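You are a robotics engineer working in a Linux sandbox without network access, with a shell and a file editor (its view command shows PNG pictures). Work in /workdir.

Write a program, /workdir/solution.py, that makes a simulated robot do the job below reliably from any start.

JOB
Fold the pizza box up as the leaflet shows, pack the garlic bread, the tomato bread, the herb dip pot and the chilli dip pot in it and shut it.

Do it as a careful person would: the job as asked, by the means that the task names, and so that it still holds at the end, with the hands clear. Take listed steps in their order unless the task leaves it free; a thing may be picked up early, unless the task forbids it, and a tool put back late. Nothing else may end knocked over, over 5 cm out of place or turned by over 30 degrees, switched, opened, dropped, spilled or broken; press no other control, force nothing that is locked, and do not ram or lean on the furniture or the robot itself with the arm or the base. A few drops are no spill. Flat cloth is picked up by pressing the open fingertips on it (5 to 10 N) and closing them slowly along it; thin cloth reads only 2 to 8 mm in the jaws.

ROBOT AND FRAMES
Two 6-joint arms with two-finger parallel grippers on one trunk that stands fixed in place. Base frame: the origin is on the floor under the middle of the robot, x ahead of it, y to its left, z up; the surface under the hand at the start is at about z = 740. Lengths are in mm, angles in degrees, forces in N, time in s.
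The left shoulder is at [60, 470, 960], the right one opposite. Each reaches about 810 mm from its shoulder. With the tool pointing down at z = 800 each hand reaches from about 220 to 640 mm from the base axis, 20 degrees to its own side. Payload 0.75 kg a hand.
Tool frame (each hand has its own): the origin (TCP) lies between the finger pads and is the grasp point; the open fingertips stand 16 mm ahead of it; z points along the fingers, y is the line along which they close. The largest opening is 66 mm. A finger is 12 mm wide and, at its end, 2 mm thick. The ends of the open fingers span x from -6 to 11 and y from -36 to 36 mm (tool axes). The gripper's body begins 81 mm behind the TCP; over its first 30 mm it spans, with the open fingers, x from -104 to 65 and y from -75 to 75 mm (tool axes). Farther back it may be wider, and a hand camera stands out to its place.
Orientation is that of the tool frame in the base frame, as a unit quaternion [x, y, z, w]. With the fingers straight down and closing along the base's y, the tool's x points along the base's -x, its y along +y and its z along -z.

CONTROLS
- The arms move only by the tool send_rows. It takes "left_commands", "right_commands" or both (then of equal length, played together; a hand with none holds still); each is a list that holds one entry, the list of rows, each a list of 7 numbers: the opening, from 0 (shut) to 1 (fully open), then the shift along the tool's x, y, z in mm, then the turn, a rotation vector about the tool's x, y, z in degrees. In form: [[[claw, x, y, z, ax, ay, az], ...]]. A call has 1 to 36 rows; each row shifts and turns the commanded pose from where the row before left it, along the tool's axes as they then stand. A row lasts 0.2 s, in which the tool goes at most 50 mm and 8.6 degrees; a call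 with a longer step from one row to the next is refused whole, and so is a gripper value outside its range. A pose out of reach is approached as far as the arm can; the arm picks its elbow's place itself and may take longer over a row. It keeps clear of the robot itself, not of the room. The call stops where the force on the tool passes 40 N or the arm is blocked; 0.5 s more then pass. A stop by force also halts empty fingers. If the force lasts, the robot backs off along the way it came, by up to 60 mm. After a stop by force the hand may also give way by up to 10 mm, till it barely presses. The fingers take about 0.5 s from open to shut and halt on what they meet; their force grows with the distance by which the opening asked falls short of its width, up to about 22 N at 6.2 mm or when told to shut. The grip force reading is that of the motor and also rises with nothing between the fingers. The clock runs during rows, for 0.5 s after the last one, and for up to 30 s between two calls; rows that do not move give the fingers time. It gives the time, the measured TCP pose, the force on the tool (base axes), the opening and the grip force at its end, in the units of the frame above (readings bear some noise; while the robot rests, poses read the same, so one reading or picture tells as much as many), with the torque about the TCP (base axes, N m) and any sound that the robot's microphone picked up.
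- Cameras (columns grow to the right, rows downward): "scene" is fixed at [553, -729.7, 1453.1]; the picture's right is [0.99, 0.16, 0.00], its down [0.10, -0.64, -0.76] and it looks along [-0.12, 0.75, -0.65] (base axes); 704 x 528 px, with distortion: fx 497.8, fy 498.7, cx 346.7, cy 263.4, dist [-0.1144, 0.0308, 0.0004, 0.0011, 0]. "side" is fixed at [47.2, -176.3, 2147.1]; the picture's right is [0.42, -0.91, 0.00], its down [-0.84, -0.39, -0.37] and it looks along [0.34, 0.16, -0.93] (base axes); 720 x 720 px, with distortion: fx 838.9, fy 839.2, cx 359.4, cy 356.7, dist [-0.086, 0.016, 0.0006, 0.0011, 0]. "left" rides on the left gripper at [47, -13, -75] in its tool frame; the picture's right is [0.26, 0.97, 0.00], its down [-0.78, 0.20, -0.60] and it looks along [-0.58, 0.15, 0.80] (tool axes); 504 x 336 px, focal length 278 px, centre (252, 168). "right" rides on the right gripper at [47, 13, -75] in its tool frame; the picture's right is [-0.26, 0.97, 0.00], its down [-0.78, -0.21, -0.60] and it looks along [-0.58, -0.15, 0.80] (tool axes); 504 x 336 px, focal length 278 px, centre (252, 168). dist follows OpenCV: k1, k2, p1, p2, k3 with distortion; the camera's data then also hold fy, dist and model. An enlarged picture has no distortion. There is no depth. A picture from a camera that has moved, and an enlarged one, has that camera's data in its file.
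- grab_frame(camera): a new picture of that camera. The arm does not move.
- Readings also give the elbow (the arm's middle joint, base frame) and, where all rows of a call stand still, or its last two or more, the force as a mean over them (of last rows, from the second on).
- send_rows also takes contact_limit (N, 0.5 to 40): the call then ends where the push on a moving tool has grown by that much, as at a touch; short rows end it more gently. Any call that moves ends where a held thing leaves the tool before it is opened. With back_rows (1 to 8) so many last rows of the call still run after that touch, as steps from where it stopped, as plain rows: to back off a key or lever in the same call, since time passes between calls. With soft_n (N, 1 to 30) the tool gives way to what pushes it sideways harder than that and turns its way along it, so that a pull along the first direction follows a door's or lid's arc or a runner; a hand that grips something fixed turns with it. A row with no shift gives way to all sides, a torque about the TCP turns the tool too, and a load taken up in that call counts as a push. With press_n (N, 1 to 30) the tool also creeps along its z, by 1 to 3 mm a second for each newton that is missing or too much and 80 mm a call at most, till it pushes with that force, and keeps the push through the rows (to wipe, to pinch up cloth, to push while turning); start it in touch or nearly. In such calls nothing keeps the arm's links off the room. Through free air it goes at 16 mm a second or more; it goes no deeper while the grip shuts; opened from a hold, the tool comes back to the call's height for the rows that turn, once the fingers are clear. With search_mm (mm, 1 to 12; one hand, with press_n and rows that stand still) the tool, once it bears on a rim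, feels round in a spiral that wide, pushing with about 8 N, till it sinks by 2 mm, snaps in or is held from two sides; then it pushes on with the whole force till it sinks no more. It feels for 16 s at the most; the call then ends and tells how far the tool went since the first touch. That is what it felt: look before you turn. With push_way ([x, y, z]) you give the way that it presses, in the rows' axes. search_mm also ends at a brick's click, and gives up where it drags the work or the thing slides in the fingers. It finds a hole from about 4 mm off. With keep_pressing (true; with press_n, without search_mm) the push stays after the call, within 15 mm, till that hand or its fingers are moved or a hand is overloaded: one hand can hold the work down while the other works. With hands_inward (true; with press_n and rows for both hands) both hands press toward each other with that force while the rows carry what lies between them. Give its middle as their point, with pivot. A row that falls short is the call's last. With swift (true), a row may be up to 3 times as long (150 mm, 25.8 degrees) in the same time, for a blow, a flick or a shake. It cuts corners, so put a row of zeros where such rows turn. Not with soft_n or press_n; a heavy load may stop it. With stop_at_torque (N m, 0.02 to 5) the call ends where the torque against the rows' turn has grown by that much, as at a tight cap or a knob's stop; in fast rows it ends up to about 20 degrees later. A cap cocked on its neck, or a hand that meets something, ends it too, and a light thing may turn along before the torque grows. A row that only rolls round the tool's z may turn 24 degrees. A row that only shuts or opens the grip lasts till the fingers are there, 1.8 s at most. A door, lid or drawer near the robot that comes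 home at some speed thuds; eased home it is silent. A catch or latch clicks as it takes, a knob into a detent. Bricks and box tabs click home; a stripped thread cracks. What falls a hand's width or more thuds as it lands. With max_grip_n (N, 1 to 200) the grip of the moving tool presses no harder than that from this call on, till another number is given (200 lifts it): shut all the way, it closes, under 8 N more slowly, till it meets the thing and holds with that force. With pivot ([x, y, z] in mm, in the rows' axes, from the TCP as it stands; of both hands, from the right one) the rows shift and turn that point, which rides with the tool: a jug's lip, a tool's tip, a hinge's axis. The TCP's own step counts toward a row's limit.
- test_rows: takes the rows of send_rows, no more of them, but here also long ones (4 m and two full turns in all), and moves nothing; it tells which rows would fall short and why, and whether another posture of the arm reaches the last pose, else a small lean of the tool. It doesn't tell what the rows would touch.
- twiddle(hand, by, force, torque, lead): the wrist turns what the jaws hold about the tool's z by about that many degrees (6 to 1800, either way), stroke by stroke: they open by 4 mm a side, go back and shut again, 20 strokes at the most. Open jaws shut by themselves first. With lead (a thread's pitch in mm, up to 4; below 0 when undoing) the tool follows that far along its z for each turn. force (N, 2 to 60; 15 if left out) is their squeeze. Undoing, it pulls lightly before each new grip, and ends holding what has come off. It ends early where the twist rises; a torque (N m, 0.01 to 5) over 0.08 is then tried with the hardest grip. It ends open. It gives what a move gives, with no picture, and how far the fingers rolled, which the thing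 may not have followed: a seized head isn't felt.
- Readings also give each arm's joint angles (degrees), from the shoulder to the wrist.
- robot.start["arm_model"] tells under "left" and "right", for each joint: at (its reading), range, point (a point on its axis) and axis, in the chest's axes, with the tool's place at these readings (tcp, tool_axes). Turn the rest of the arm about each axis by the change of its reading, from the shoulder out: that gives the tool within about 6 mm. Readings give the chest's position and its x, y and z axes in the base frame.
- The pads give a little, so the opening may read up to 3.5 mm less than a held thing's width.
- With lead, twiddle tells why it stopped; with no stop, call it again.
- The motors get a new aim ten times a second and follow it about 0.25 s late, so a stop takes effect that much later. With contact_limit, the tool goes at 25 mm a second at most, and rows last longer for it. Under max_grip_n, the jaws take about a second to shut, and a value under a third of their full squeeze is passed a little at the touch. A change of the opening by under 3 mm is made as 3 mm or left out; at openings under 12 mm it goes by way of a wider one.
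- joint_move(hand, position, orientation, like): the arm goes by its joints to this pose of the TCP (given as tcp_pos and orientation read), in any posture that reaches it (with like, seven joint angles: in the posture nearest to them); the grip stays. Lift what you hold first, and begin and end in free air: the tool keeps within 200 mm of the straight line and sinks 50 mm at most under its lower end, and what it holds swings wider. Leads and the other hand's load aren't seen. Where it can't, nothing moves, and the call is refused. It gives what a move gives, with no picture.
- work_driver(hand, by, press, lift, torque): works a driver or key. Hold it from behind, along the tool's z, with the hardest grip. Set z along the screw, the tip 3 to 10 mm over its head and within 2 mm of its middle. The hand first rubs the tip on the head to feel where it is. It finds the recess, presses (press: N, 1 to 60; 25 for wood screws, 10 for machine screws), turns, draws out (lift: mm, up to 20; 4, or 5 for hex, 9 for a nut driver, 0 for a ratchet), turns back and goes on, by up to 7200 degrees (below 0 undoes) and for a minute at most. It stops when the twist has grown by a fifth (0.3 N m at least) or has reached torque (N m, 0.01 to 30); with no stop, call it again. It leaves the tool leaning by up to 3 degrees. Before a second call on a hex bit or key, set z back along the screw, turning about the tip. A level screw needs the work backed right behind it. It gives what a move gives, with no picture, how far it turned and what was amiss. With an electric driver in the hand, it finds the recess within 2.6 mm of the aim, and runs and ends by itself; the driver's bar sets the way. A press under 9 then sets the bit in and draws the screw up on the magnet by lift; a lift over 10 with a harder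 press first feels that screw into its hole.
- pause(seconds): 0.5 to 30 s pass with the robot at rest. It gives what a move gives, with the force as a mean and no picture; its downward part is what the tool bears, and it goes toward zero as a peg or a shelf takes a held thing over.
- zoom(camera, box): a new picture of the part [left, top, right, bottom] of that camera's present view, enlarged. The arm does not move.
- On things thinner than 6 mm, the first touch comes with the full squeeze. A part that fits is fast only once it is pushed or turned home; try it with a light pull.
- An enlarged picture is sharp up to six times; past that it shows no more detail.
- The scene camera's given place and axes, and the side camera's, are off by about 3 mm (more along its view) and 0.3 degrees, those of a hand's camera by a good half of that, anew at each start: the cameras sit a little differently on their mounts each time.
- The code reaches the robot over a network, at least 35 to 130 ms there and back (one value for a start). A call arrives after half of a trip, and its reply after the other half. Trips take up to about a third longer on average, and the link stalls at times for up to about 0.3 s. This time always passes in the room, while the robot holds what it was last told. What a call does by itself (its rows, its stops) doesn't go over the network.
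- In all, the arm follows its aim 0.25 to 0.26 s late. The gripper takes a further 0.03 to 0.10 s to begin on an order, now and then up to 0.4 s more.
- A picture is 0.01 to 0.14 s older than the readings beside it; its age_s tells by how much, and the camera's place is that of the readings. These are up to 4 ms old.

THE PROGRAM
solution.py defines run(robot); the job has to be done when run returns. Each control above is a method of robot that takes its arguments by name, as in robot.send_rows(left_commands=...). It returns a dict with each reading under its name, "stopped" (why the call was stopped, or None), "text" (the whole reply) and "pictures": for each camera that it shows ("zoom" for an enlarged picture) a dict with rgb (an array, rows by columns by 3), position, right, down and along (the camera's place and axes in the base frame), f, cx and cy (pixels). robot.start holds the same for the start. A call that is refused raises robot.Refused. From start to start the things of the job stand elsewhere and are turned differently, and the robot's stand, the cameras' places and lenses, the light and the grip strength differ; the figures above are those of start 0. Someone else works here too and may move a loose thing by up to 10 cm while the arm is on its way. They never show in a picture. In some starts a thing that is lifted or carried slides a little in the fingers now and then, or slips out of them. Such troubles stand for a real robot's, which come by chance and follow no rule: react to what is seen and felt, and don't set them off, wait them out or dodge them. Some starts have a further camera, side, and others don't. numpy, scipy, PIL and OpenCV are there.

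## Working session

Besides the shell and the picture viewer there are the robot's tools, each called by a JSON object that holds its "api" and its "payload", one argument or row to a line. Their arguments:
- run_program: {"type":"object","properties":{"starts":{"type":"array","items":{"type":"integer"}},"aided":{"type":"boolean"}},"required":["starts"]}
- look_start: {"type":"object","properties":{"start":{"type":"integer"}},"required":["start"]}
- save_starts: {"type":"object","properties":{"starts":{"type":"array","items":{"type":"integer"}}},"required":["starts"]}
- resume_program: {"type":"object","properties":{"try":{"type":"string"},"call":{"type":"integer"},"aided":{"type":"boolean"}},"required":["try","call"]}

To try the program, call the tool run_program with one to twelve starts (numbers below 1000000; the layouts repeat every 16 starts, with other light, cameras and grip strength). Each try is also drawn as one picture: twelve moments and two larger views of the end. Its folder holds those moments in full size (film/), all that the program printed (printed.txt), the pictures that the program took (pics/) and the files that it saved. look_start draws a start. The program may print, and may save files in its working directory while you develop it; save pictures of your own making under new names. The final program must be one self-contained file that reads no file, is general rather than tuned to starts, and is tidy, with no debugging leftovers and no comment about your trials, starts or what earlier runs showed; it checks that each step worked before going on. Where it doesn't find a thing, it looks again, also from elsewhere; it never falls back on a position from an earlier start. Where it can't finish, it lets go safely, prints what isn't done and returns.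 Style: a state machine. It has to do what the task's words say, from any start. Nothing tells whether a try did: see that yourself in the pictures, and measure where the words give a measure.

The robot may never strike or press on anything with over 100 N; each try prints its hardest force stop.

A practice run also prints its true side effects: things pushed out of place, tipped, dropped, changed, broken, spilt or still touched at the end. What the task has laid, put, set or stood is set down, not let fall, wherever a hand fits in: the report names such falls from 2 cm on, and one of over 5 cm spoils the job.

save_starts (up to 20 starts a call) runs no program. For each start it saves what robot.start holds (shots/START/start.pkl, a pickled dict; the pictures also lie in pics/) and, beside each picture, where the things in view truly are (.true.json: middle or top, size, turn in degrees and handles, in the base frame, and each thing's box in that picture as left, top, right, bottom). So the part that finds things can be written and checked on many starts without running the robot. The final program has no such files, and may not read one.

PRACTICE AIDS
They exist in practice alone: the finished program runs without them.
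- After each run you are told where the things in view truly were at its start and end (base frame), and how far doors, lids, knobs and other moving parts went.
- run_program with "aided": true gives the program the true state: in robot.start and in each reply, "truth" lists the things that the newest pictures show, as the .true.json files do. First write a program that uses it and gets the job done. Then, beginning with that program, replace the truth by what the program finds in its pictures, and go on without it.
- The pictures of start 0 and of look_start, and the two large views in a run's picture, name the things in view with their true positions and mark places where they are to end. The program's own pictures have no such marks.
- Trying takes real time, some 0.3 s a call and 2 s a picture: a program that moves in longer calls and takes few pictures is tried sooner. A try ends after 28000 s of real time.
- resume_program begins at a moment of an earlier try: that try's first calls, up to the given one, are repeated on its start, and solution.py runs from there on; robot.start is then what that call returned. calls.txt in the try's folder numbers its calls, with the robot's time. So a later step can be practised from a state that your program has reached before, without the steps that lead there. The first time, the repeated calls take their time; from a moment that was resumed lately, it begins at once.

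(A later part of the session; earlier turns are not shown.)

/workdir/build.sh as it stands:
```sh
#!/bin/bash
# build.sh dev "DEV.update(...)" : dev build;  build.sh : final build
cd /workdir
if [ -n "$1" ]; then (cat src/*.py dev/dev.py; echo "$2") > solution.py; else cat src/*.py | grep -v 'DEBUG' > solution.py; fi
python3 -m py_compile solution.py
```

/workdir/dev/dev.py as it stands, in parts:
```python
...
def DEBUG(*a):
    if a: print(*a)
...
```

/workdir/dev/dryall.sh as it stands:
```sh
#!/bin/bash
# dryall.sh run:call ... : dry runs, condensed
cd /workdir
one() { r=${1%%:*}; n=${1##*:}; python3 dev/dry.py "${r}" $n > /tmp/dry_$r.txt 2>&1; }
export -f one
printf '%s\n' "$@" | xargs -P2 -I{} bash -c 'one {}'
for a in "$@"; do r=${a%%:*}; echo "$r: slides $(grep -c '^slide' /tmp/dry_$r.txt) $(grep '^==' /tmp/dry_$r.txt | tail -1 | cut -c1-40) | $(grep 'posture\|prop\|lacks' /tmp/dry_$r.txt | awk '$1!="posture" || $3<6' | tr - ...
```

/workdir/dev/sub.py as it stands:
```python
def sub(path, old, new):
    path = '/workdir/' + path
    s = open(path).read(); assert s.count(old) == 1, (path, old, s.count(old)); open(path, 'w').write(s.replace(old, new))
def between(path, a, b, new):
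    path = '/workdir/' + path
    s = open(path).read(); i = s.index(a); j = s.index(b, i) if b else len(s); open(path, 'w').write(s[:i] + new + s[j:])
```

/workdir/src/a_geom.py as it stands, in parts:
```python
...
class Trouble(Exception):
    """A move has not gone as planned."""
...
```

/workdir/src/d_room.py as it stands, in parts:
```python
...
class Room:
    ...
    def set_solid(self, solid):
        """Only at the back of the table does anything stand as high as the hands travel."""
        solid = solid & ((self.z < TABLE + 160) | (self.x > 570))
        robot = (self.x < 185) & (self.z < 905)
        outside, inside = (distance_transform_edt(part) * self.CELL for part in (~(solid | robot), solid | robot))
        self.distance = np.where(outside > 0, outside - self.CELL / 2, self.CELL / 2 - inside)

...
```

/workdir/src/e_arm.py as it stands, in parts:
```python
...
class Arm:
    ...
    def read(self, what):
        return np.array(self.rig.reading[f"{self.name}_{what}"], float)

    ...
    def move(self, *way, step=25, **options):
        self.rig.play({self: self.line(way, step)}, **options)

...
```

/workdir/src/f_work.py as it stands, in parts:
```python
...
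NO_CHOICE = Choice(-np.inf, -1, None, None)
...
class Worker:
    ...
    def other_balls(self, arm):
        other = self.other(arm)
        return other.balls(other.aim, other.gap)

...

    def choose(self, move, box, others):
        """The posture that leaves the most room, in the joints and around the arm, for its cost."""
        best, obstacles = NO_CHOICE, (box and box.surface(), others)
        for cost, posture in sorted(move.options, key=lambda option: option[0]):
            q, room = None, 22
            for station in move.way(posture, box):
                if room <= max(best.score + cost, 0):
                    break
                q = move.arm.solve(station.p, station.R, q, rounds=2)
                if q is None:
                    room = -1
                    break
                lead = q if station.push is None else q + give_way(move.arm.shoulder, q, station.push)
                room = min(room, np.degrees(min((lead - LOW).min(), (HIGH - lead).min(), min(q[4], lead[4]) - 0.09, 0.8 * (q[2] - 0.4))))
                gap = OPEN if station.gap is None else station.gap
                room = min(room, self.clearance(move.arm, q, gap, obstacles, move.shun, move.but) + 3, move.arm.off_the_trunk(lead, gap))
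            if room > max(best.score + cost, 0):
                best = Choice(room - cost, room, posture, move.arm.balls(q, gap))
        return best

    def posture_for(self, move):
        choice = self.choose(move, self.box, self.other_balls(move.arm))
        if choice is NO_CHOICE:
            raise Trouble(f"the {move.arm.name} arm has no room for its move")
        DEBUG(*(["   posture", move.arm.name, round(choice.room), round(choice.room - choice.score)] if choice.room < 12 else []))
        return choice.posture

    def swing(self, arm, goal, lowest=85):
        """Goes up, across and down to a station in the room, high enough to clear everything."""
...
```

View /tmp/a.png

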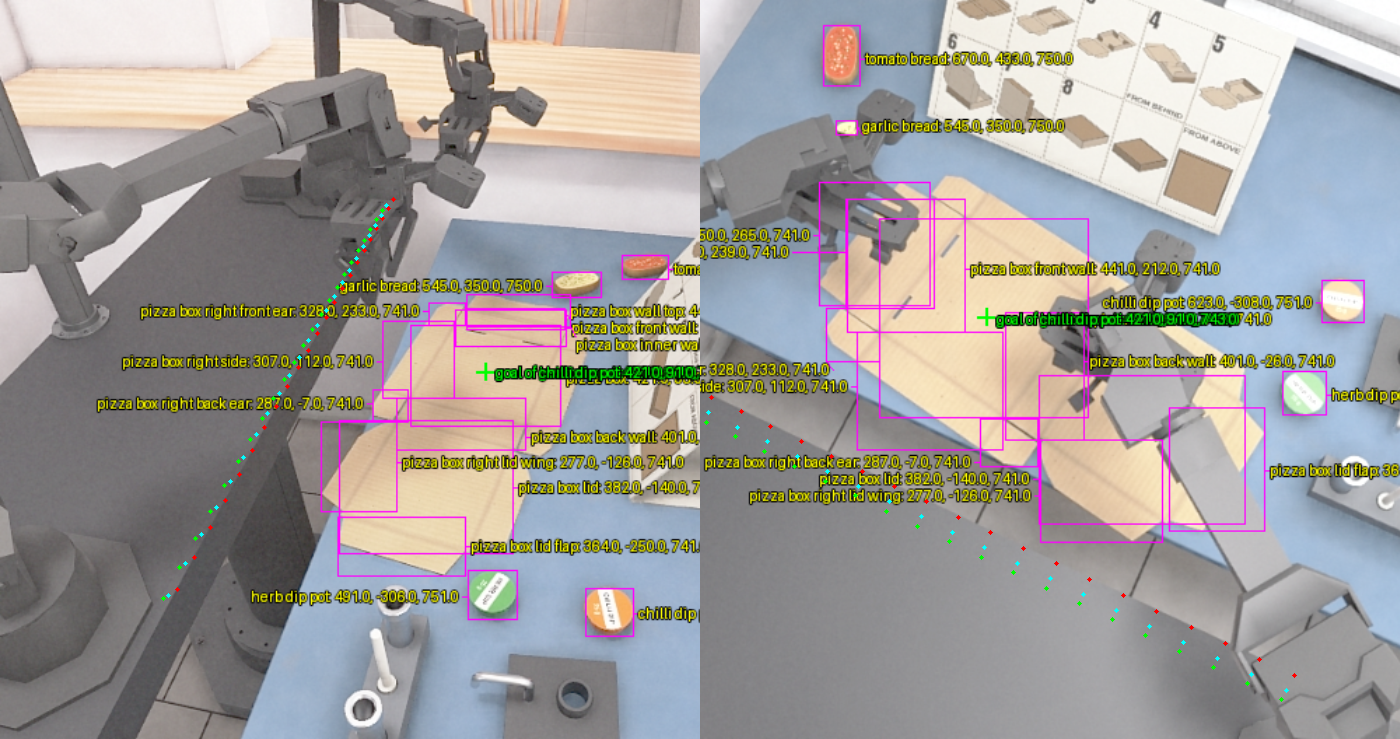

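```bash
cd /workdir && sed -i 's/robot = (self.x < 185) & (self.z < 905)/robot = (self.x < 195) \& (self.z < 865)/' src/d_room.py && grep -n "robot = " src/d_room.py && dev/dryall.sh 110_start{161,162,163,165,167,168,169,170,171,173,174,175}:60 095_start{4,6}:60 072_start0:60 102_start{12,3}:60 2>&1 | cut -c1-220 | tail -80
```

```text
119:        robot = (self.x < 195) & (self.z < 865)
110_start161: slides 7 == check @605 t=1015 cpu=19 [420. 170.   |  | The box is folded, packed and shut. 
110_start162: slides 7 == check @607 t=1024 cpu=17 [420. 125.   |  posture right 5 0  | The box is folded, packed and shut. 
110_start163: slides 8 == check @623 t=1058 cpu=19 [375. 215.   |  posture right 4 0  | The box is folded, packed and shut. 
110_start165: slides 8 == check @625 t=1061 cpu=15 [419. 200.   |  | The box is folded, packed and shut. 
110_start167: slides 5 == check @584 t=978 cpu=12 [420. 125.    |  posture right 1 0  | The box is folded, packed and shut. 
110_start168: slides 8 == check @614 t=1039 cpu=21 [419. 185.   |  posture right 3 0 posture left 4 7  | The box is folded, packed and shut. 
110_start169: slides 4 == check @587 t=981 cpu=13 [420. 140.    |  posture right 5 0 posture right 4 0  | The box is folded, packed and shut. 
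110_start170: slides 7 == check @605 t=1001 cpu=12 [400. 170.   |  posture right 2 0  | The box is folded, packed and shut. 
110_start171: slides 7 == check @615 t=1055 cpu=20 [419. 185.   |  posture right 5 0 posture right 5 21  | The box is folded, packed and shut. 
110_start173: slides 4 == check @587 t=984 cpu=10 [400. 185.    |  posture left 1 14 posture right 2 0  | The box is folded, packed and shut. 
110_start174: slides 7 == check @611 t=1020 cpu=16 [375. 200.   |  | The box is folded, packed and shut. 
110_start175: slides 6 == check @595 t=1006 cpu=16 [420. 170.   |  | The box is folded, packed and shut. 
095_start4: slides 8 == check @625 t=1059 cpu=17 [375. 215.   |  | The box is folded, packed and shut. 
095_start6: slides 6 == check @605 t=1023 cpu=15 [429. 200.   |  | The box is folded, packed and shut. 
072_start0: slides 7 == check @605 t=1001 cpu=14 [375. 185.   |  | The box is folded, packed and shut. 
102_start12: slides 6 == check @591 t=995 cpu=18 [399. 185.    |  | The box is folded, packed and shut. 
102_start3: slides 8 == check @619 t=1039 cpu=17 [375. 215.   |  posture right 4 2  | The box is folded, packed and shut. 
```

```bash
cd /workdir && python3 - <<'EOF'
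exec(open('dev/sub.py').read())
f = 'src/f_work.py'
sub(f, 'def choose(self, move, box, others):', 'def choose(self, move, box, others, least=0):')
sub(f, 'if room <= max(best.score + cost, 0):', 'if room <= max(best.score + cost, least):')
sub(f, '''                    room = -1
                    break''', '''                    room = least
                    break''')
sub(f, 'if room > max(best.score + cost, 0):', 'if room > max(best.score + cost, least):')
sub(f, '''        choice = self.choose(move, self.box, self.other_balls(move.arm))
        if choice is NO_CHOICE:
            raise Trouble(f"the {move.arm.name} arm has no room for its move")
''', '''        """The posture for a move that is due now. It may use up a little of the margins."""
        choice = self.choose(move, self.box, self.other_balls(move.arm), -3)
        if choice is NO_CHOICE:
            raise Trouble(f"the {move.arm.name} arm has no room for its move")
''')
EOF
dev/dryall.sh 110_start{161,167,170,173}:60 2>&1 | cut -c1-220; ./build.sh dev "DEV.update(max_trouble=8)"
```

```text
110_start161: slides 7 == check @605 t=1015 cpu=20 [420. 170.   |  | The box is folded, packed and shut. 
110_start167: slides 5 == check @584 t=978 cpu=12 [420. 125.    |  posture right 1 0  | The box is folded, packed and shut. 
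110_start170: slides 7 == check @605 t=1001 cpu=12 [400. 170.   |  posture right 2 0  | The box is folded, packed and shut. 
110_start173: slides 4 == check @587 t=984 cpu=10 [400. 185.    |  posture left -2 0 posture right 2 0  | The box is folded, packed and shut. 
```

```bash
cd /workdir && python3 - <<'EOF'
exec(open('dev/sub.py').read())
f = 'src/f_work.py'
between(f, '        """The posture for a move that is due now.', '    def swing(', '''        """The posture for a move that is due now. If need be, it uses up a little of the margins."""
        for least in (0, -3):
            choice = self.choose(move, self.box, self.other_balls(move.arm), least)
            if choice is not NO_CHOICE:
                DEBUG(*(["   posture", move.arm.name, round(choice.room), round(choice.room - choice.score)] if choice.room < 12 else []))
                return choice.posture
        raise Trouble(f"the {move.arm.name} arm has no room for its move")

''')
EOF
sed -n '/def posture_for/,/def swing/p' src/f_work.py; dev/dryall.sh 110_start{161,173}:60 2>&1 | cut -c1-220; ./build.sh dev "DEV.update(max_trouble=8)"; cp -r src backup/src_114
```

```text
    def posture_for(self, move):
        """The posture for a move that is due now. If need be, it uses up a little of the margins."""
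        for least in (0, -3):
            choice = self.choose(move, self.box, self.other_balls(move.arm), least)
            if choice is not NO_CHOICE:
                DEBUG(*(["   posture", move.arm.name, round(choice.room), round(choice.room - choice.score)] if choice.room < 12 else []))
                return choice.posture
        raise Trouble(f"the {move.arm.name} arm has no room for its move")

    def swing(self, arm, goal, lowest=85):
110_start161: slides 7 == check @605 t=1015 cpu=20 [420. 170.   |  | The box is folded, packed and shut. 
110_start173: slides 4 == check @587 t=984 cpu=10 [400. 185.    |  posture left 1 14 posture right 2 0  | The box is folded, packed and shut. 
```

{"api": "run_program", "payload": {
  "starts": [176,177,178,179,180,181,182,183,184,185,188,190]
}}

```text
start 176: the program ran to its end; ended at 1650 s after 757 calls; force stops 1, the hardest at 40 N; side effects: none; picture: runs/114_start176/film.png
truly, at the start (base frame, mm): pizza box middle [421.0, 93.0, 741.0], turned 170.0 degrees; garlic bread middle [545.0, 350.0, 750.0], turned -57.0 degrees; pizza box inside top [421.0, 91.0, 743.0], turned 170.0 degrees; tomato bread middle [670.0, 433.0, 750.0], turned -63.0 degrees; herb dip pot middle [491.0, -306.0, 751.0], turned -114.0 degrees; chilli dip pot middle [623.0, -308.0, 751.0], turned -76.0 degrees; pizza box right front ear middle [328.0, 233.0, 741.0], turned to -0.0 degrees (shut 90.0, open 0.0); pizza box inner wall middle [450.0, 265.0, 741.0], turned to 0.0 degrees (shut 90.0, open 0.0); pizza box wall top middle [446.0, 239.0, 741.0], turned to -0.0 degrees (shut 90.0, open 0.0); pizza box right back ear middle [287.0, -7.0, 741.0], turned to 0.0 degrees (shut 90.0, open 0.0); pizza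 box right lid wing middle [277.0, -126.0, 741.0], turned to 0.0 degrees (shut 90.0, open 0.0); pizza box front wall middle [441.0, 212.0, 741.0], turned to -0.0 degrees (shut 90.0, open 0.0); pizza box lid middle [382.0, -140.0, 741.0], turned to 0.0 degrees (shut 90.0, open 0.0); pizza box back wall middle [401.0, -26.0, 741.0], turned to -0.0 degrees (shut 90.0, open 0.0); pizza box right side middle [307.0, 112.0, 741.0], turned to 0.0 degrees (shut 90.0, open 0.0); pizza box left front ear middle [555.0, 194.0, 741.0], turned to -0.0 degrees (shut 90.0, open 0.0)
truly, at the end (base frame, mm): pizza box middle [363.0, 221.0, 741.0], turned 180.0 degrees; garlic bread middle [396.0, 242.0, 753.0], turned -178.0 degrees; pizza box inside top [363.0, 219.0, 743.0], turned 180.0 degrees; tomato bread middle [328.0, 243.0, 753.0], turned 0.0 degrees; herb dip pot middle [398.0, 168.0, 754.0], turned 150.0 degrees; chilli dip pot middle [326.0, 167.0, 754.0], turned -17.0 degrees; pump barrel middle [405.0, -492.0, 794.0], turned -90.0 degrees; pump plunger middle [405.0, -438.0, 811.0], turned -90.0 degrees; pump barrel middle [405.0, -382.0, 794.0], turned -90.0 degrees; pizza box wall top middle [364.0, 315.0, 790.0], turned to 84.0 degrees (shut 90.0, open 0.0); pump plunger middle [405.0, -548.0, 811.0], turned -90.0 degrees; pizza box right front ear middle [301.0, 315.0, 766.0], turned to 89.6 degrees (shut 90.0, open 0.0); pizza box front wall middle [364.0, 318.0, 766.0], turned to 89.4 degrees (shut 90.0, open 0.0); pizza box inner wall middle [364.0, 311.0, 767.0], turned to 95.1 degrees (shut 90.0, open 0.0); pizza box lid flap middle [364.0, 307.0, 763.0], turned to 86.2 degrees (shut 90.0, open 0.0); pizza box left front ear middle [426.0, 314.0, 766.0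], turned to 89.6 degrees (shut 90.0, open 0.0)
truly, parts that move: pizza box right front ear turns from 90 (shut) to 0 (open) degrees: -0 at the start, -40.4 to 153.9 on the way, 89.6 at the end; pizza box inner wall turns from 90 (shut) to 0 (open) degrees: 0 at the start, -2.7 to 106.5 on the way, 95.1 at the end; pizza box wall top turns from 90 (shut) to 0 (open) degrees: -0 at the start, -0.1 to 97.3 on the way, 84 at the end; pizza box right back ear turns from 90 (shut) to 0 (open) degrees: 0 at the start, -40.4 to 153.1 on the way, 90 at the end; pizza box right lid wing turns from 90 (shut) to 0 (open) degrees: 0 at the start, 0 to 162.4 on the way, 88.4 at the end; pizza box front wall turns from 90 (shut) to 0 (open) degrees: -0 at the start, -0.2 to 90.5 on the way, 89.4 at the end; pizza box lid turns from 90 (shut) to 0 (open) degrees: 0 at the start, -12.9 to 93.7 on the way, 93.7 at the end; pizza box back wall turns from 90 (shut) to 0 (open) degrees: -0 at the start, -1.3 to 90.6 on the way, 88.4 at the end
While raising the front wall: stopped in row 1 (right hand): the force on the tool passed its limit at 40 N (the readings are from after the stop); the commanded pose is now the measured one
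The box is folded, packed and shut.

start 177: the program ran to its end; ended at 1579 s after 756 calls; force stops 0; side effects: none; picture: runs/114_start177/film.png
truly, at the start (base frame, mm): pizza box middle [366.0, 99.0, 741.0], turned 173.0 degrees; garlic bread middle [299.0, 477.0, 750.0], turned -86.0 degrees; pizza box inside top [366.0, 98.0, 743.0], turned 173.0 degrees; tomato bread middle [551.0, 505.0, 750.0], turned -66.0 degrees; herb dip pot middle [448.0, -315.0, 751.0], turned -81.0 degrees; chilli dip pot middle [648.0, -183.0, 751.0], turned -80.0 degrees; pizza box back wall middle [351.0, -20.0, 741.0], turned to -0.0 degrees (shut 90.0, open 0.0); pizza box lid middle [337.0, -135.0, 741.0], turned to 0.0 degrees (shut 90.0, open 0.0); pizza box left back ear middle [466.0, -34.0, 741.0], turned to 0.0 degrees (shut 90.0, open 0.0); pizza box right back ear middle [237.0, -6.0, 741.0], turned to 0.0 degrees (shut 90.0, open 0.0); pizza box left lid wing middle [442.0, -151.0, 741.0], turned to 0.0 degrees (shut 90.0, open 0.0); pizza box right lid wing middle [232.0, -125.0, 741.0], turned to 0.0 degrees (shut 90.0, open 0.0); pizza box wall top middle [384.0, 247.0, 741.0], turned to -0.0 degrees (shut 90.0, open 0.0); pizza box inner wall middle [387.0, 273.0, 741.0], turned to 0.0 degrees (shut 90.0, open 0.0); pizza box right front ear middle [266.0, 235.0, 741.0], turned to -0.0 degrees (shut 90.0, open 0.0); pizza box front wall middle [380.0, 219.0, 741.0], turned to -0.0 degrees (shut 90.0, open 0.0)
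truly, at the end (base frame, mm): pizza box middle [423.0, 142.0, 741.0], turned -179.0 degrees; garlic bread middle [459.0, 162.0, 753.0], turned -179.0 degrees; pizza box inside top [423.0, 140.0, 743.0], turned -179.0 degrees; tomato bread middle [388.0, 157.0, 753.0], turned 1.0 degrees; herb dip pot middle [457.0, 81.0, 754.0], turned 159.0 degrees; chilli dip pot middle [390.0, 84.0, 754.0], turned -20.0 degrees; pump barrel middle [355.0, -492.0, 794.0], turned -90.0 degrees; pump plunger middle [355.0, -438.0, 811.0], turned -90.0 degrees; pump barrel middle [355.0, -382.0, 794.0], turned -90.0 degrees; pump plunger middle [355.0, -548.0, 811.0], turned -90.0 degrees; pizza box wall top middle [421.0, 235.0, 790.0], turned to 89.4 degrees (shut 90.0, open 0.0); pizza box right front ear middle [359.0, 234.0, 766.0], turned to 89.6 degrees (shut 90.0, open 0.0); sauce jar middle [520.0, -545.0, 780.0], turned -93.0 degrees; pizza box front wall middle [421.0, 238.0, 766.0], turned to 89.4 degrees (shut 90.0, open 0.0); pump lid middle [511.0, -416.0, 768.0], turned -86.0 degrees; pizza box inner wall middle [421.0, 231.0, 766.0], turned to 89.7 degrees (shut 90.0, open 0.0)
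truly, parts that move: pizza box back wall turns from 90 (shut) to 0 (open) degrees: -0 at the start, -1.3 to 90.6 on the way, 87.5 at the end; pizza box lid turns from 90 (shut) to 0 (open) degrees: 0 at the start, -10.6 to 93.6 on the way, 93.6 at the end; pizza box left back ear turns from 90 (shut) to 0 (open) degrees: 0 at the start, -21.4 to 148.2 on the way, 89.4 at the end; pizza box right back ear turns from 90 (shut) to 0 (open) degrees: 0 at the start, -33.9 to 153.2 on the way, 89.5 at the end; pizza box left lid wing turns from 90 (shut) to 0 (open) degrees: 0 at the start, 0 to 172 on the way, 102.1 at the end; pizza box right lid wing turns from 90 (shut) to 0 (open) degrees: 0 at the start, 0 to 167.2 on the way, 93.6 at the end; pizza box wall top turns from 90 (shut) to 0 (open) degrees: -0 at the start, -0.1 to 97.4 on the way, 89.4 at the end; pizza box inner wall turns from 90 (shut) to 0 (open) degrees: 0 at the start, -3.5 to 106.5 on the way, 89.7 at the end
While locking the inner wall: the box does not look as expected
The box is folded, packed and shut.

start 178: the program ran to its end; ended at 2166 s after 1003 calls; force stops 1, the hardest at 40 N; side effects: none; picture: runs/114_start178/film.png
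truly, at the start (base frame, mm): pizza box middle [411.0, 154.0, 741.0], turned 159.0 degrees; garlic bread middle [466.0, 466.0, 750.0], turned -105.0 degrees; pizza box inside top [410.0, 153.0, 743.0], turned 159.0 degrees; tomato bread middle [671.0, 419.0, 750.0], turned -102.0 degrees; herb dip pot middle [401.0, -296.0, 751.0], turned -76.0 degrees; chilli dip pot middle [588.0, -284.0, 751.0], turned -108.0 degrees; pizza box lid middle [328.0, -67.0, 741.0], turned to 0.0 degrees (shut 90.0, open 0.0); pizza box left lid wing middle [426.0, -107.0, 741.0], turned to 0.0 degrees (shut 90.0, open 0.0); pizza box back wall middle [369.0, 41.0, 741.0], turned to -0.0 degrees (shut 90.0, open 0.0); pizza box right lid wing middle [228.0, -33.0, 741.0], turned to 0.0 degrees (shut 90.0, open 0.0); pizza box lid flap middle [289.0, -171.0, 741.0], turned to 0.0 degrees (shut 90.0, open 0.0); pizza box left back ear middle [477.0, 1.0, 741.0], turned to 0.0 degrees (shut 90.0, open 0.0); pizza box right back ear middle [261.0, 82.0, 741.0], turned to 0.0 degrees (shut 90.0, open 0.0); pizza box right front ear middle [346.0, 309.0, 741.0], turned to -0.0 degrees (shut 90.0, open 0.0); pizza box right side middle [303.0, 195.0, 741.0], turned to 0.0 degrees (shut 90.0, open 0.0); pizza box front wall middle [453.0, 267.0, 741.0], turned to -0.0 degrees (shut 90.0, open 0.0)
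truly, at the end (base frame, mm): pizza box middle [424.0, 153.0, 741.0], turned 180.0 degrees; pizza box inside top [424.0, 151.0, 743.0], turned 180.0 degrees; tomato bread middle [390.0, 173.0, 753.0], turned 0.0 degrees; chilli dip pot middle [385.0, 102.0, 754.0], turned -19.0 degrees; pump barrel middle [355.0, -492.0, 794.0], turned -90.0 degrees; pump barrel middle [355.0, -382.0, 794.0], turned -90.0 degrees; pump plunger middle [355.0, -438.0, 811.0], turned -90.0 degrees; pump plunger middle [355.0, -548.0, 811.0], turned -90.0 degrees; pizza box wall top middle [424.0, 247.0, 790.0], turned to 87.6 degrees (shut 90.0, open 0.0); pizza box right front ear middle [362.0, 247.0, 766.0], turned to 89.6 degrees (shut 90.0, open 0.0); pizza box front wall middle [424.0, 250.0, 766.0], turned to 89.4 degrees (shut 90.0, open 0.0); sauce jar middle [520.0, -545.0, 780.0], turned -93.0 degrees; pump lid middle [511.0, -416.0, 768.0], turned -86.0 degrees; pizza box inner wall middle [424.0, 243.0, 766.0], turned to 91.5 degrees (shut 90.0, open 0.0); pizza box lid flap middle [424.0, 238.0, 763.0], turned to 85.8 degrees (shut 90.0, open 0.0); pizza box left front ear middle [486.0, 246.0, 766.0], turned to 89.6 degrees (shut 90.0, open 0.0)
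truly, parts that move: pizza box lid turns from 90 (shut) to 0 (open) degrees: 0 at the start, -9.2 to 94 on the way, 94 at the end; pizza box left lid wing turns from 90 (shut) to 0 (open) degrees: 0 at the start, 0 to 172 on the way, 102 at the end; pizza box back wall turns from 90 (shut) to 0 (open) degrees: -0 at the start, -1.4 to 90.5 on the way, 88 at the end; pizza box right lid wing turns from 90 (shut) to 0 (open) degrees: 0 at the start, 0 to 163.4 on the way, 87.8 at the end; pizza box lid flap turns from 90 (shut) to 0 (open) degrees: 0 at the start, -21.4 to 124.5 on the way, 85.8 at the end; pizza box left back ear turns from 90 (shut) to 0 (open) degrees: 0 at the start, -24.3 to 151.6 on the way, 90 at the end; pizza box right back ear turns from 90 (shut) to 0 (open) degrees: 0 at the start, -35.7 to 153.8 on the way, 90.1 at the end; pizza box right front ear turns from 90 (shut) to 0 (open) degrees: -0 at the start, -35.7 to 151.9 on the way, 89.6 at the end
While raising the front wall: stopped in row 1 (right hand): the force on the tool passed its limit at 40 N (the readings are from after the stop); the commanded pose is now the measured one
The box is folded, packed and shut.

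start 179: the program ran to its end; ended at 1753 s after 789 calls; force stops 1, the hardest at 40 N; side effects: none; picture: runs/114_start179/film.png
truly, at the start (base frame, mm): pizza box middle [485.0, 182.0, 741.0], turned -176.0 degrees; garlic bread middle [350.0, 481.0, 750.0], turned -114.0 degrees; pizza box inside top [486.0, 181.0, 743.0], turned -176.0 degrees; tomato bread middle [637.0, 473.0, 750.0], turned -93.0 degrees; herb dip pot middle [395.0, -296.0, 751.0], turned -83.0 degrees; chilli dip pot middle [642.0, -185.0, 751.0], turned -112.0 degrees; pizza box right lid wing middle [396.0, -64.0, 741.0], turned to 0.0 degrees (shut 90.0, open 0.0); pizza box right back ear middle [378.0, 54.0, 741.0], turned to 0.0 degrees (shut 90.0, open 0.0); pizza box lid middle [502.0, -54.0, 741.0], turned to 0.0 degrees (shut 90.0, open 0.0); pizza box lid flap middle [509.0, -164.0, 741.0], turned to 0.0 degrees (shut 90.0, open 0.0); pizza box back wall middle [494.0, 62.0, 741.0], turned to -0.0 degrees (shut 90.0, open 0.0); pizza box right front ear middle [362.0, 296.0, 741.0], turned to -0.0 degrees (shut 90.0, open 0.0); pizza box right side middle [370.0, 174.0, 741.0], turned to 0.0 degrees (shut 90.0, open 0.0); pizza box front wall middle [477.0, 303.0, 741.0], turned to -0.0 degrees (shut 90.0, open 0.0); pizza box wall top middle [475.0, 330.0, 741.0], turned to -0.0 degrees (shut 90.0, open 0.0); pizza box inner wall middle [473.0, 357.0, 741.0], turned to 0.0 degrees (shut 90.0, open 0.0)
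truly, at the end (base frame, mm): pizza box middle [378.0, 233.0, 741.0], turned -177.0 degrees; garlic bread middle [407.0, 257.0, 753.0], turned -177.0 degrees; pizza box inside top [378.0, 231.0, 743.0], turned -177.0 degrees; tomato bread middle [340.0, 257.0, 753.0], turned 4.0 degrees; herb dip pot middle [415.0, 184.0, 754.0], turned 156.0 degrees; chilli dip pot middle [345.0, 179.0, 754.0], turned -48.0 degrees; pump barrel middle [405.0, -492.0, 794.0], turned -90.0 degrees; pump barrel middle [405.0, -382.0, 794.0], turned -90.0 degrees; pump plunger middle [405.0, -438.0, 811.0], turned -90.0 degrees; pizza box wall top middle [373.0, 326.0, 790.0], turned to 85.4 degrees (shut 90.0, open 0.0); pump plunger middle [405.0, -548.0, 811.0], turned -90.0 degrees; pizza box right front ear middle [311.0, 323.0, 766.0], turned to 89.6 degrees (shut 90.0, open 0.0); pizza box front wall middle [373.0, 329.0, 766.0], turned to 89.4 degrees (shut 90.0, open 0.0); pizza box inner wall middle [374.0, 322.0, 766.0], turned to 93.7 degrees (shut 90.0, open 0.0); pizza box lid flap middle [374.0, 318.0, 765.0], turned to 85.9 degrees (shut 90.0, open 0.0); pizza box left front ear middle [436.0, 329.0, 766.0], turned to 89.6 degrees (shut 90.0, open 0.0)
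truly, parts that move: pizza box right lid wing turns from 90 (shut) to 0 (open) degrees: 0 at the start, 0 to 166.2 on the way, 89.2 at the end; pizza box right back ear turns from 90 (shut) to 0 (open) degrees: 0 at the start, -36.4 to 151 on the way, 89.4 at the end; pizza box lid turns from 90 (shut) to 0 (open) degrees: 0 at the start, -16.2 to 93.8 on the way, 93.8 at the end; pizza box lid flap turns from 90 (shut) to 0 (open) degrees: 0 at the start, -25 to 125.5 on the way, 85.9 at the end; pizza box back wall turns from 90 (shut) to 0 (open) degrees: -0 at the start, -0.5 to 90.6 on the way, 87.5 at the end; pizza box right front ear turns from 90 (shut) to 0 (open) degrees: -0 at the start, -36.5 to 152.5 on the way, 89.6 at the end; pizza box right side turns from 90 (shut) to 0 (open) degrees: 0 at the start, 0 to 148.7 on the way, 89.5 at the end; pizza box front wall turns from 90 (shut) to 0 (open) degrees: -0 at the start, -0.2 to 90.6 on the way, 89.4 at the end
While raising back wall and lid: stopped in row 6 (left hand): the force on the tool passed its limit at 40 N (the readings are from after the stop); the commanded pose is now the measured one
While folding wings and flap: the left hand has missed the front wall
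The box is folded, packed and shut.

start 180: the program ran to its end; ended at 1489 s after 682 calls; force stops 1, the hardest at 46 N; side effects: none; picture: runs/114_start180/film.png
truly, at the start (base frame, mm): pizza box middle [422.0, 91.0, 741.0], turned 175.0 degrees; garlic bread middle [334.0, 348.0, 750.0], turned -77.0 degrees; pizza box inside top [422.0, 89.0, 743.0], turned 175.0 degrees; tomato bread middle [469.0, 378.0, 750.0], turned -99.0 degrees; herb dip pot middle [525.0, -312.0, 751.0], turned -84.0 degrees; chilli dip pot middle [648.0, -255.0, 751.0], turned -120.0 degrees; pizza box front wall middle [432.0, 211.0, 741.0], turned to -0.0 degrees (shut 90.0, open 0.0); pizza box right front ear middle [317.0, 223.0, 741.0], turned to -0.0 degrees (shut 90.0, open 0.0); pizza box wall top middle [435.0, 238.0, 741.0], turned to -0.0 degrees (shut 90.0, open 0.0); pizza box inner wall middle [437.0, 265.0, 741.0], turned to 0.0 degrees (shut 90.0, open 0.0); pizza box right side middle [307.0, 101.0, 741.0], turned to 0.0 degrees (shut 90.0, open 0.0); pizza box right back ear middle [297.0, -19.0, 741.0], turned to 0.0 degrees (shut 90.0, open 0.0); pizza box right lid wing middle [296.0, -139.0, 741.0], turned to 0.0 degrees (shut 90.0, open 0.0); pizza box left front ear middle [548.0, 203.0, 741.0], turned to -0.0 degrees (shut 90.0, open 0.0); pizza box back wall middle [412.0, -30.0, 741.0], turned to -0.0 degrees (shut 90.0, open 0.0); pizza box left side middle [537.0, 81.0, 741.0], turned to 0.0 degrees (shut 90.0, open 0.0)
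truly, at the end (base frame, mm): pizza box middle [381.0, 228.0, 741.0], turned -179.0 degrees; garlic bread middle [416.0, 247.0, 753.0], turned -179.0 degrees; pizza box inside top [381.0, 226.0, 743.0], turned -179.0 degrees; tomato bread middle [343.0, 249.0, 753.0], turned 3.0 degrees; herb dip pot middle [416.0, 172.0, 754.0], turned 158.0 degrees; chilli dip pot middle [347.0, 170.0, 754.0], turned -59.0 degrees; pump barrel middle [405.0, -492.0, 794.0], turned -90.0 degrees; pump plunger middle [405.0, -438.0, 811.0], turned -90.0 degrees; pump barrel middle [405.0, -382.0, 794.0], turned -90.0 degrees; pump plunger middle [405.0, -548.0, 811.0], turned -90.0 degrees; pizza box wall top middle [379.0, 321.0, 790.0], turned to 86.8 degrees (shut 90.0, open 0.0); pizza box right front ear middle [316.0, 320.0, 766.0], turned to 89.6 degrees (shut 90.0, open 0.0); pizza box front wall middle [379.0, 325.0, 766.0], turned to 89.4 degrees (shut 90.0, open 0.0); pizza box inner wall middle [379.0, 317.0, 766.0], turned to 92.3 degrees (shut 90.0, open 0.0); pizza box lid flap middle [379.0, 313.0, 763.0], turned to 86.6 degrees (shut 90.0, open 0.0); pizza box left front ear middle [441.0, 322.0, 766.0], turned to 89.6 degrees (shut 90.0, open 0.0)
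truly, parts that move: pizza box front wall turns from 90 (shut) to 0 (open) degrees: -0 at the start, -0.2 to 90.5 on the way, 89.4 at the end; pizza box right front ear turns from 90 (shut) to 0 (open) degrees: -0 at the start, -37.6 to 153.2 on the way, 89.6 at the end; pizza box wall top turns from 90 (shut) to 0 (open) degrees: -0 at the start, -0.1 to 97.4 on the way, 86.8 at the end; pizza box inner wall turns from 90 (shut) to 0 (open) degrees: 0 at the start, 0 to 105.2 on the way, 92.3 at the end; pizza box right side turns from 90 (shut) to 0 (open) degrees: 0 at the start, 0 to 149 on the way, 89.5 at the end; pizza box right back ear turns from 90 (shut) to 0 (open) degrees: 0 at the start, -37.5 to 148 on the way, 89.5 at the end; pizza box right lid wing turns from 90 (shut) to 0 (open) degrees: 0 at the start, 0 to 166.9 on the way, 88.9 at the end; pizza box left front ear turns from 90 (shut) to 0 (open) degrees: -0 at the start, -26.1 to 151.8 on the way, 89.6 at the end
The box is folded, packed and shut.

start 181: the program ran to its end; ended at 1662 s after 738 calls; force stops 1, the hardest at 40 N; side effects: none; picture: runs/114_start181/film.png
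truly, at the start (base frame, mm): pizza box middle [481.0, 116.0, 741.0], turned -179.0 degrees; garlic bread middle [457.0, 434.0, 750.0], turned -86.0 degrees; pizza box inside top [481.0, 114.0, 743.0], turned -179.0 degrees; tomato bread middle [592.0, 399.0, 750.0], turned -94.0 degrees; herb dip pot middle [540.0, -309.0, 751.0], turned -72.0 degrees; chilli dip pot middle [693.0, -250.0, 751.0], turned -72.0 degrees; pizza box right lid wing middle [380.0, -126.0, 741.0], turned to 0.0 degrees (shut 90.0, open 0.0); pizza box right back ear middle [368.0, -7.0, 741.0], turned to 0.0 degrees (shut 90.0, open 0.0); pizza box lid middle [486.0, -120.0, 741.0], turned to 0.0 degrees (shut 90.0, open 0.0); pizza box right front ear middle [363.0, 236.0, 741.0], turned to -0.0 degrees (shut 90.0, open 0.0); pizza box back wall middle [483.0, -5.0, 741.0], turned to -0.0 degrees (shut 90.0, open 0.0); pizza box front wall middle [479.0, 237.0, 741.0], turned to -0.0 degrees (shut 90.0, open 0.0); pizza box wall top middle [478.0, 264.0, 741.0], turned to -0.0 degrees (shut 90.0, open 0.0); pizza box inner wall middle [478.0, 291.0, 741.0], turned to 0.0 degrees (shut 90.0, open 0.0); pizza box lid flap middle [488.0, -231.0, 741.0], turned to 0.0 degrees (shut 90.0, open 0.0); pizza box right side middle [365.0, 114.0, 741.0], turned to 0.0 degrees (shut 90.0, open 0.0)
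truly, at the end (base frame, mm): pizza box middle [409.0, 185.0, 741.0], turned -177.0 degrees; garlic bread middle [441.0, 208.0, 753.0], turned -178.0 degrees; pizza box inside top [409.0, 183.0, 743.0], turned -177.0 degrees; tomato bread middle [370.0, 213.0, 753.0], turned 3.0 degrees; herb dip pot middle [445.0, 133.0, 754.0], turned -130.0 degrees; chilli dip pot middle [377.0, 129.0, 754.0], turned -13.0 degrees; pump barrel middle [455.0, -492.0, 794.0], turned -90.0 degrees; pump plunger middle [455.0, -438.0, 811.0], turned -90.0 degrees; pump barrel middle [455.0, -382.0, 794.0], turned -90.0 degrees; pump plunger middle [455.0, -548.0, 811.0], turned -90.0 degrees; pizza box wall top middle [404.0, 278.0, 790.0], turned to 85.3 degrees (shut 90.0, open 0.0); pizza box right front ear middle [342.0, 275.0, 766.0], turned to 89.6 degrees (shut 90.0, open 0.0); pizza box front wall middle [404.0, 281.0, 766.0], turned to 89.4 degrees (shut 90.0, open 0.0); pizza box inner wall middle [405.0, 274.0, 766.0], turned to 93.9 degrees (shut 90.0, open 0.0); pizza box lid flap middle [405.0, 270.0, 763.0], turned to 86.7 degrees (shut 90.0, open 0.0); pizza box left front ear middle [467.0, 281.0, 766.0], turned to 89.6 degrees (shut 90.0, open 0.0)
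truly, parts that move: pizza box right lid wing turns from 90 (shut) to 0 (open) degrees: 0 at the start, 0 to 168.9 on the way, 88.6 at the end; pizza box right back ear turns from 90 (shut) to 0 (open) degrees: 0 at the start, -44.7 to 149.9 on the way, 89.5 at the end; pizza box lid turns from 90 (shut) to 0 (open) degrees: 0 at the start, -9.7 to 93.3 on the way, 93.3 at the end; pizza box right front ear turns from 90 (shut) to 0 (open) degrees: -0 at the start, -44.7 to 150.7 on the way, 89.6 at the end; pizza box back wall turns from 90 (shut) to 0 (open) degrees: -0 at the start, -2.5 to 90.6 on the way, 88.7 at the end; pizza box front wall turns from 90 (shut) to 0 (open) degrees: -0 at the start, -0.2 to 90.5 on the way, 89.4 at the end; pizza box wall top turns from 90 (shut) to 0 (open) degrees: -0 at the start, -0.1 to 97.4 on the way, 85.3 at the end; pizza box inner wall turns from 90 (shut) to 0 (open) degrees: 0 at the start, -4 to 106.6 on the way, 93.9 at the end
While raising the side walls: stopped in row 1 (left hand): the force on the tool passed its limit at 40 N (the readings are from after the stop); the commanded pose is now the measured one
While locking the inner wall: the box does not look as expected
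The box is folded, packed and shut.

start 182: the program ran to its end; ended at 1697 s after 770 calls; force stops 0; side effects: none; picture: runs/114_start182/film.png
truly, at the start (base frame, mm): pizza box middle [474.0, 84.0, 741.0], turned 155.0 degrees; garlic bread middle [414.0, 384.0, 750.0], turned -88.0 degrees; pizza box inside top [474.0, 83.0, 743.0], turned 155.0 degrees; tomato bread middle [621.0, 368.0, 750.0], turned -78.0 degrees; herb dip pot middle [651.0, -157.0, 751.0], turned -111.0 degrees; chilli dip pot middle [659.0, -254.0, 751.0], turned -135.0 degrees; pizza box right front ear middle [420.0, 244.0, 741.0], turned to -0.0 degrees (shut 90.0, open 0.0); pizza box right side middle [369.0, 133.0, 741.0], turned to 0.0 degrees (shut 90.0, open 0.0); pump plunger middle [455.0, -548.0, 811.0], turned -90.0 degrees; pizza box front wall middle [525.0, 194.0, 741.0], turned to -0.0 degrees (shut 90.0, open 0.0); pizza box wall top middle [536.0, 219.0, 741.0], turned to -0.0 degrees (shut 90.0, open 0.0); pizza box inner wall middle [547.0, 244.0, 741.0], turned to 0.0 degrees (shut 90.0, open 0.0); drip tray middle [410.0, -735.0, 749.0], turned -88.0 degrees; pump barrel middle [455.0, -492.0, 794.0], turned -90.0 degrees; pizza box right back ear middle [319.0, 24.0, 741.0], turned to 0.0 degrees (shut 90.0, open 0.0); pump plunger middle [455.0, -438.0, 811.0], turned -90.0 degrees
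truly, at the end (base frame, mm): pizza box middle [424.0, 216.0, 741.0], turned -178.0 degrees; garlic bread middle [455.0, 237.0, 753.0], turned -178.0 degrees; pizza box inside top [425.0, 215.0, 743.0], turned -178.0 degrees; tomato bread middle [386.0, 241.0, 753.0], turned 2.0 degrees; herb dip pot middle [461.0, 158.0, 754.0], turned -50.0 degrees; chilli dip pot middle [392.0, 158.0, 754.0], turned -73.0 degrees; pump barrel middle [455.0, -382.0, 794.0], turned -90.0 degrees; pump barrel middle [455.0, -492.0, 794.0], turned -90.0 degrees; pump plunger middle [455.0, -438.0, 811.0], turned -90.0 degrees; pizza box wall top middle [421.0, 310.0, 790.0], turned to 85.3 degrees (shut 90.0, open 0.0); pizza box right front ear middle [359.0, 308.0, 766.0], turned to 89.6 degrees (shut 90.0, open 0.0); pump plunger middle [455.0, -548.0, 811.0], turned -90.0 degrees; pizza box front wall middle [421.0, 313.0, 766.0], turned to 89.4 degrees (shut 90.0, open 0.0); pizza box inner wall middle [422.0, 306.0, 766.0], turned to 93.8 degrees (shut 90.0, open 0.0); pizza box lid flap middle [422.0, 302.0, 765.0], turned to 85.9 degrees (shut 90.0, open 0.0); pizza box left front ear middle [484.0, 312.0, 766.0], turned to 89.6 degrees (shut 90.0, open 0.0)
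truly, parts that move: pizza box right front ear turns from 90 (shut) to 0 (open) degrees: -0 at the start, -27.9 to 153.2 on the way, 89.6 at the end; pizza box right side turns from 90 (shut) to 0 (open) degrees: 0 at the start, 0 to 146.8 on the way, 89.5 at the end; pizza box front wall turns from 90 (shut) to 0 (open) degrees: -0 at the start, -0.2 to 90.5 on the way, 89.4 at the end; pizza box wall top turns from 90 (shut) to 0 (open) degrees: -0 at the start, -0 to 97.3 on the way, 85.3 at the end; pizza box inner wall turns from 90 (shut) to 0 (open) degrees: 0 at the start, -4 to 104.9 on the way, 93.8 at the end; pizza box right back ear turns from 90 (shut) to 0 (open) degrees: 0 at the start, -27.9 to 149.6 on the way, 89.4 at the end; pizza box lid flap turns from 90 (shut) to 0 (open) degrees: 0 at the start, -22 to 125.5 on the way, 85.9 at the end; pizza box lid turns from 90 (shut) to 0 (open) degrees: 0 at the start, -8.7 to 93.8 on the way, 93.8 at the end
While locking the inner wall: the box does not look as expected
The box is folded, packed and shut.

start 183: the program ran to its end; ended at 1822 s after 821 calls; force stops 0; side effects: none; picture: runs/114_start183/film.png
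truly, at the start (base frame, mm): pizza box middle [488.0, 145.0, 741.0], turned 171.0 degrees; garlic bread middle [342.0, 406.0, 750.0], turned -54.0 degrees; pizza box inside top [488.0, 144.0, 743.0], turned 171.0 degrees; tomato bread middle [632.0, 476.0, 750.0], turned -93.0 degrees; herb dip pot middle [453.0, -300.0, 751.0], turned -60.0 degrees; chilli dip pot middle [591.0, -276.0, 751.0], turned -118.0 degrees; pizza box right side middle [374.0, 164.0, 741.0], turned to 0.0 degrees (shut 90.0, open 0.0); pizza box right front ear middle [394.0, 285.0, 741.0], turned to -0.0 degrees (shut 90.0, open 0.0); pizza box right lid wing middle [345.0, -74.0, 741.0], turned to 0.0 degrees (shut 90.0, open 0.0); pizza box right back ear middle [355.0, 45.0, 741.0], turned to 0.0 degrees (shut 90.0, open 0.0); pizza box front wall middle [508.0, 265.0, 741.0], turned to -0.0 degrees (shut 90.0, open 0.0); pizza box wall top middle [512.0, 292.0, 741.0], turned to -0.0 degrees (shut 90.0, open 0.0); pizza box lid middle [450.0, -88.0, 741.0], turned to 0.0 degrees (shut 90.0, open 0.0); pizza box inner wall middle [517.0, 318.0, 741.0], turned to 0.0 degrees (shut 90.0, open 0.0); pizza box lid flap middle [433.0, -197.0, 741.0], turned to 0.0 degrees (shut 90.0, open 0.0); pizza box back wall middle [469.0, 26.0, 741.0], turned to -0.0 degrees (shut 90.0, open 0.0)
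truly, at the end (base frame, mm): pizza box middle [424.0, 150.0, 741.0], turned -180.0 degrees; garlic bread middle [461.0, 171.0, 753.0], turned 179.0 degrees; pizza box inside top [424.0, 149.0, 743.0], turned -180.0 degrees; tomato bread middle [389.0, 175.0, 753.0], turned 0.0 degrees; herb dip pot middle [475.0, 113.0, 766.0], turned -25.0 degrees; chilli dip pot middle [383.0, 96.0, 754.0], turned -35.0 degrees; pump barrel middle [355.0, -492.0, 794.0], turned -90.0 degrees; pump plunger middle [355.0, -438.0, 811.0], turned -90.0 degrees; pump barrel middle [355.0, -382.0, 794.0], turned -90.0 degrees; pump plunger middle [355.0, -548.0, 811.0], turned -90.0 degrees; pizza box wall top middle [424.0, 244.0, 790.0], turned to 75.3 degrees (shut 90.0, open 0.0); pizza box right front ear middle [361.0, 244.0, 766.0], turned to 89.6 degrees (shut 90.0, open 0.0); pizza box lid flap middle [424.0, 235.0, 787.0], turned to 90.1 degrees (shut 90.0, open 0.0); pizza box front wall middle [424.0, 247.0, 766.0], turned to 89.6 degrees (shut 90.0, open 0.0); pizza box inner wall middle [424.0, 240.0, 768.0], turned to 103.6 degrees (shut 90.0, open 0.0); sauce jar middle [520.0, -545.0, 780.0], turned -93.0 degrees
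truly, parts that move: pizza box right side turns from 90 (shut) to 0 (open) degrees: 0 at the start, 0 to 151.6 on the way, 88.9 at the end; pizza box right front ear turns from 90 (shut) to 0 (open) degrees: -0 at the start, -47.9 to 152.2 on the way, 89.6 at the end; pizza box right lid wing turns from 90 (shut) to 0 (open) degrees: 0 at the start, 0 to 172 on the way, 87.5 at the end; pizza box right back ear turns from 90 (shut) to 0 (open) degrees: 0 at the start, -47.9 to 155.5 on the way, 89.4 at the end; pizza box front wall turns from 90 (shut) to 0 (open) degrees: -0 at the start, -0.2 to 90.5 on the way, 89.6 at the end; pizza box wall top turns from 90 (shut) to 0 (open) degrees: -0 at the start, -0.1 to 97.4 on the way, 75.3 at the end; pizza box lid turns from 90 (shut) to 0 (open) degrees: 0 at the start, -15 to 90.9 on the way, 87.6 at the end; pizza box inner wall turns from 90 (shut) to 0 (open) degrees: 0 at the start, -3.1 to 107.7 on the way, 103.6 at the end
While bringing the lid over: stopped in row 2 (right hand): the arm was blocked (hand on something outside); the commanded pose is now the measured one
While shutting the lid: the wings have not entered the box
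The box is folded, packed and shut.

start 184: the program ran to its end; ended at 1891 s after 866 calls; force stops 1, the hardest at 40 N; side effects: none; picture: runs/114_start184/film.png
truly, at the start (base frame, mm): pizza box middle [446.0, 170.0, 741.0], turned -176.0 degrees; garlic bread middle [613.0, 402.0, 750.0], turned -90.0 degrees; pizza box inside top [446.0, 169.0, 743.0], turned -176.0 degrees; tomato bread middle [649.0, 506.0, 750.0], turned -90.0 degrees; herb dip pot middle [519.0, -301.0, 751.0], turned -71.0 degrees; chilli dip pot middle [684.0, -240.0, 751.0], turned -134.0 degrees; pizza box right lid wing middle [358.0, -76.0, 741.0], turned to 0.0 degrees (shut 90.0, open 0.0); pizza box lid middle [464.0, -65.0, 741.0], turned to 0.0 degrees (shut 90.0, open 0.0); pizza box right back ear middle [340.0, 42.0, 741.0], turned to 0.0 degrees (shut 90.0, open 0.0); pizza box lid flap middle [472.0, -176.0, 741.0], turned to 0.0 degrees (shut 90.0, open 0.0); pizza box wall top middle [434.0, 318.0, 741.0], turned to -0.0 degrees (shut 90.0, open 0.0); pizza box front wall middle [437.0, 291.0, 741.0], turned to -0.0 degrees (shut 90.0, open 0.0); pizza box inner wall middle [432.0, 345.0, 741.0], turned to 0.0 degrees (shut 90.0, open 0.0); pizza box right front ear middle [321.0, 284.0, 741.0], turned to -0.0 degrees (shut 90.0, open 0.0); pizza box back wall middle [455.0, 50.0, 741.0], turned to -0.0 degrees (shut 90.0, open 0.0); pizza box left front ear middle [552.0, 301.0, 741.0], turned to -0.0 degrees (shut 90.0, open 0.0)
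truly, at the end (base frame, mm): pizza box middle [407.0, 202.0, 741.0], turned 179.0 degrees; garlic bread middle [441.0, 226.0, 753.0], turned 180.0 degrees; pizza box inside top [407.0, 200.0, 743.0], turned 179.0 degrees; tomato bread middle [372.0, 222.0, 753.0], turned 1.0 degrees; herb dip pot middle [441.0, 148.0, 754.0], turned -71.0 degrees; chilli dip pot middle [372.0, 151.0, 754.0], turned -100.0 degrees; pump barrel middle [455.0, -382.0, 794.0], turned -90.0 degrees; pump barrel middle [455.0, -492.0, 794.0], turned -90.0 degrees; pump plunger middle [455.0, -438.0, 811.0], turned -90.0 degrees; pizza box wall top middle [408.0, 295.0, 790.0], turned to 83.5 degrees (shut 90.0, open 0.0); pump plunger middle [455.0, -548.0, 811.0], turned -90.0 degrees; pizza box right front ear middle [345.0, 295.0, 766.0], turned to 89.6 degrees (shut 90.0, open 0.0); pizza box front wall middle [408.0, 298.0, 766.0], turned to 89.4 degrees (shut 90.0, open 0.0); pizza box inner wall middle [408.0, 291.0, 767.0], turned to 95.6 degrees (shut 90.0, open 0.0); pizza box lid flap middle [408.0, 287.0, 766.0], turned to 86.2 degrees (shut 90.0, open 0.0); pizza box left front ear middle [470.0, 294.0, 766.0], turned to 89.6 degrees (shut 90.0, open 0.0)
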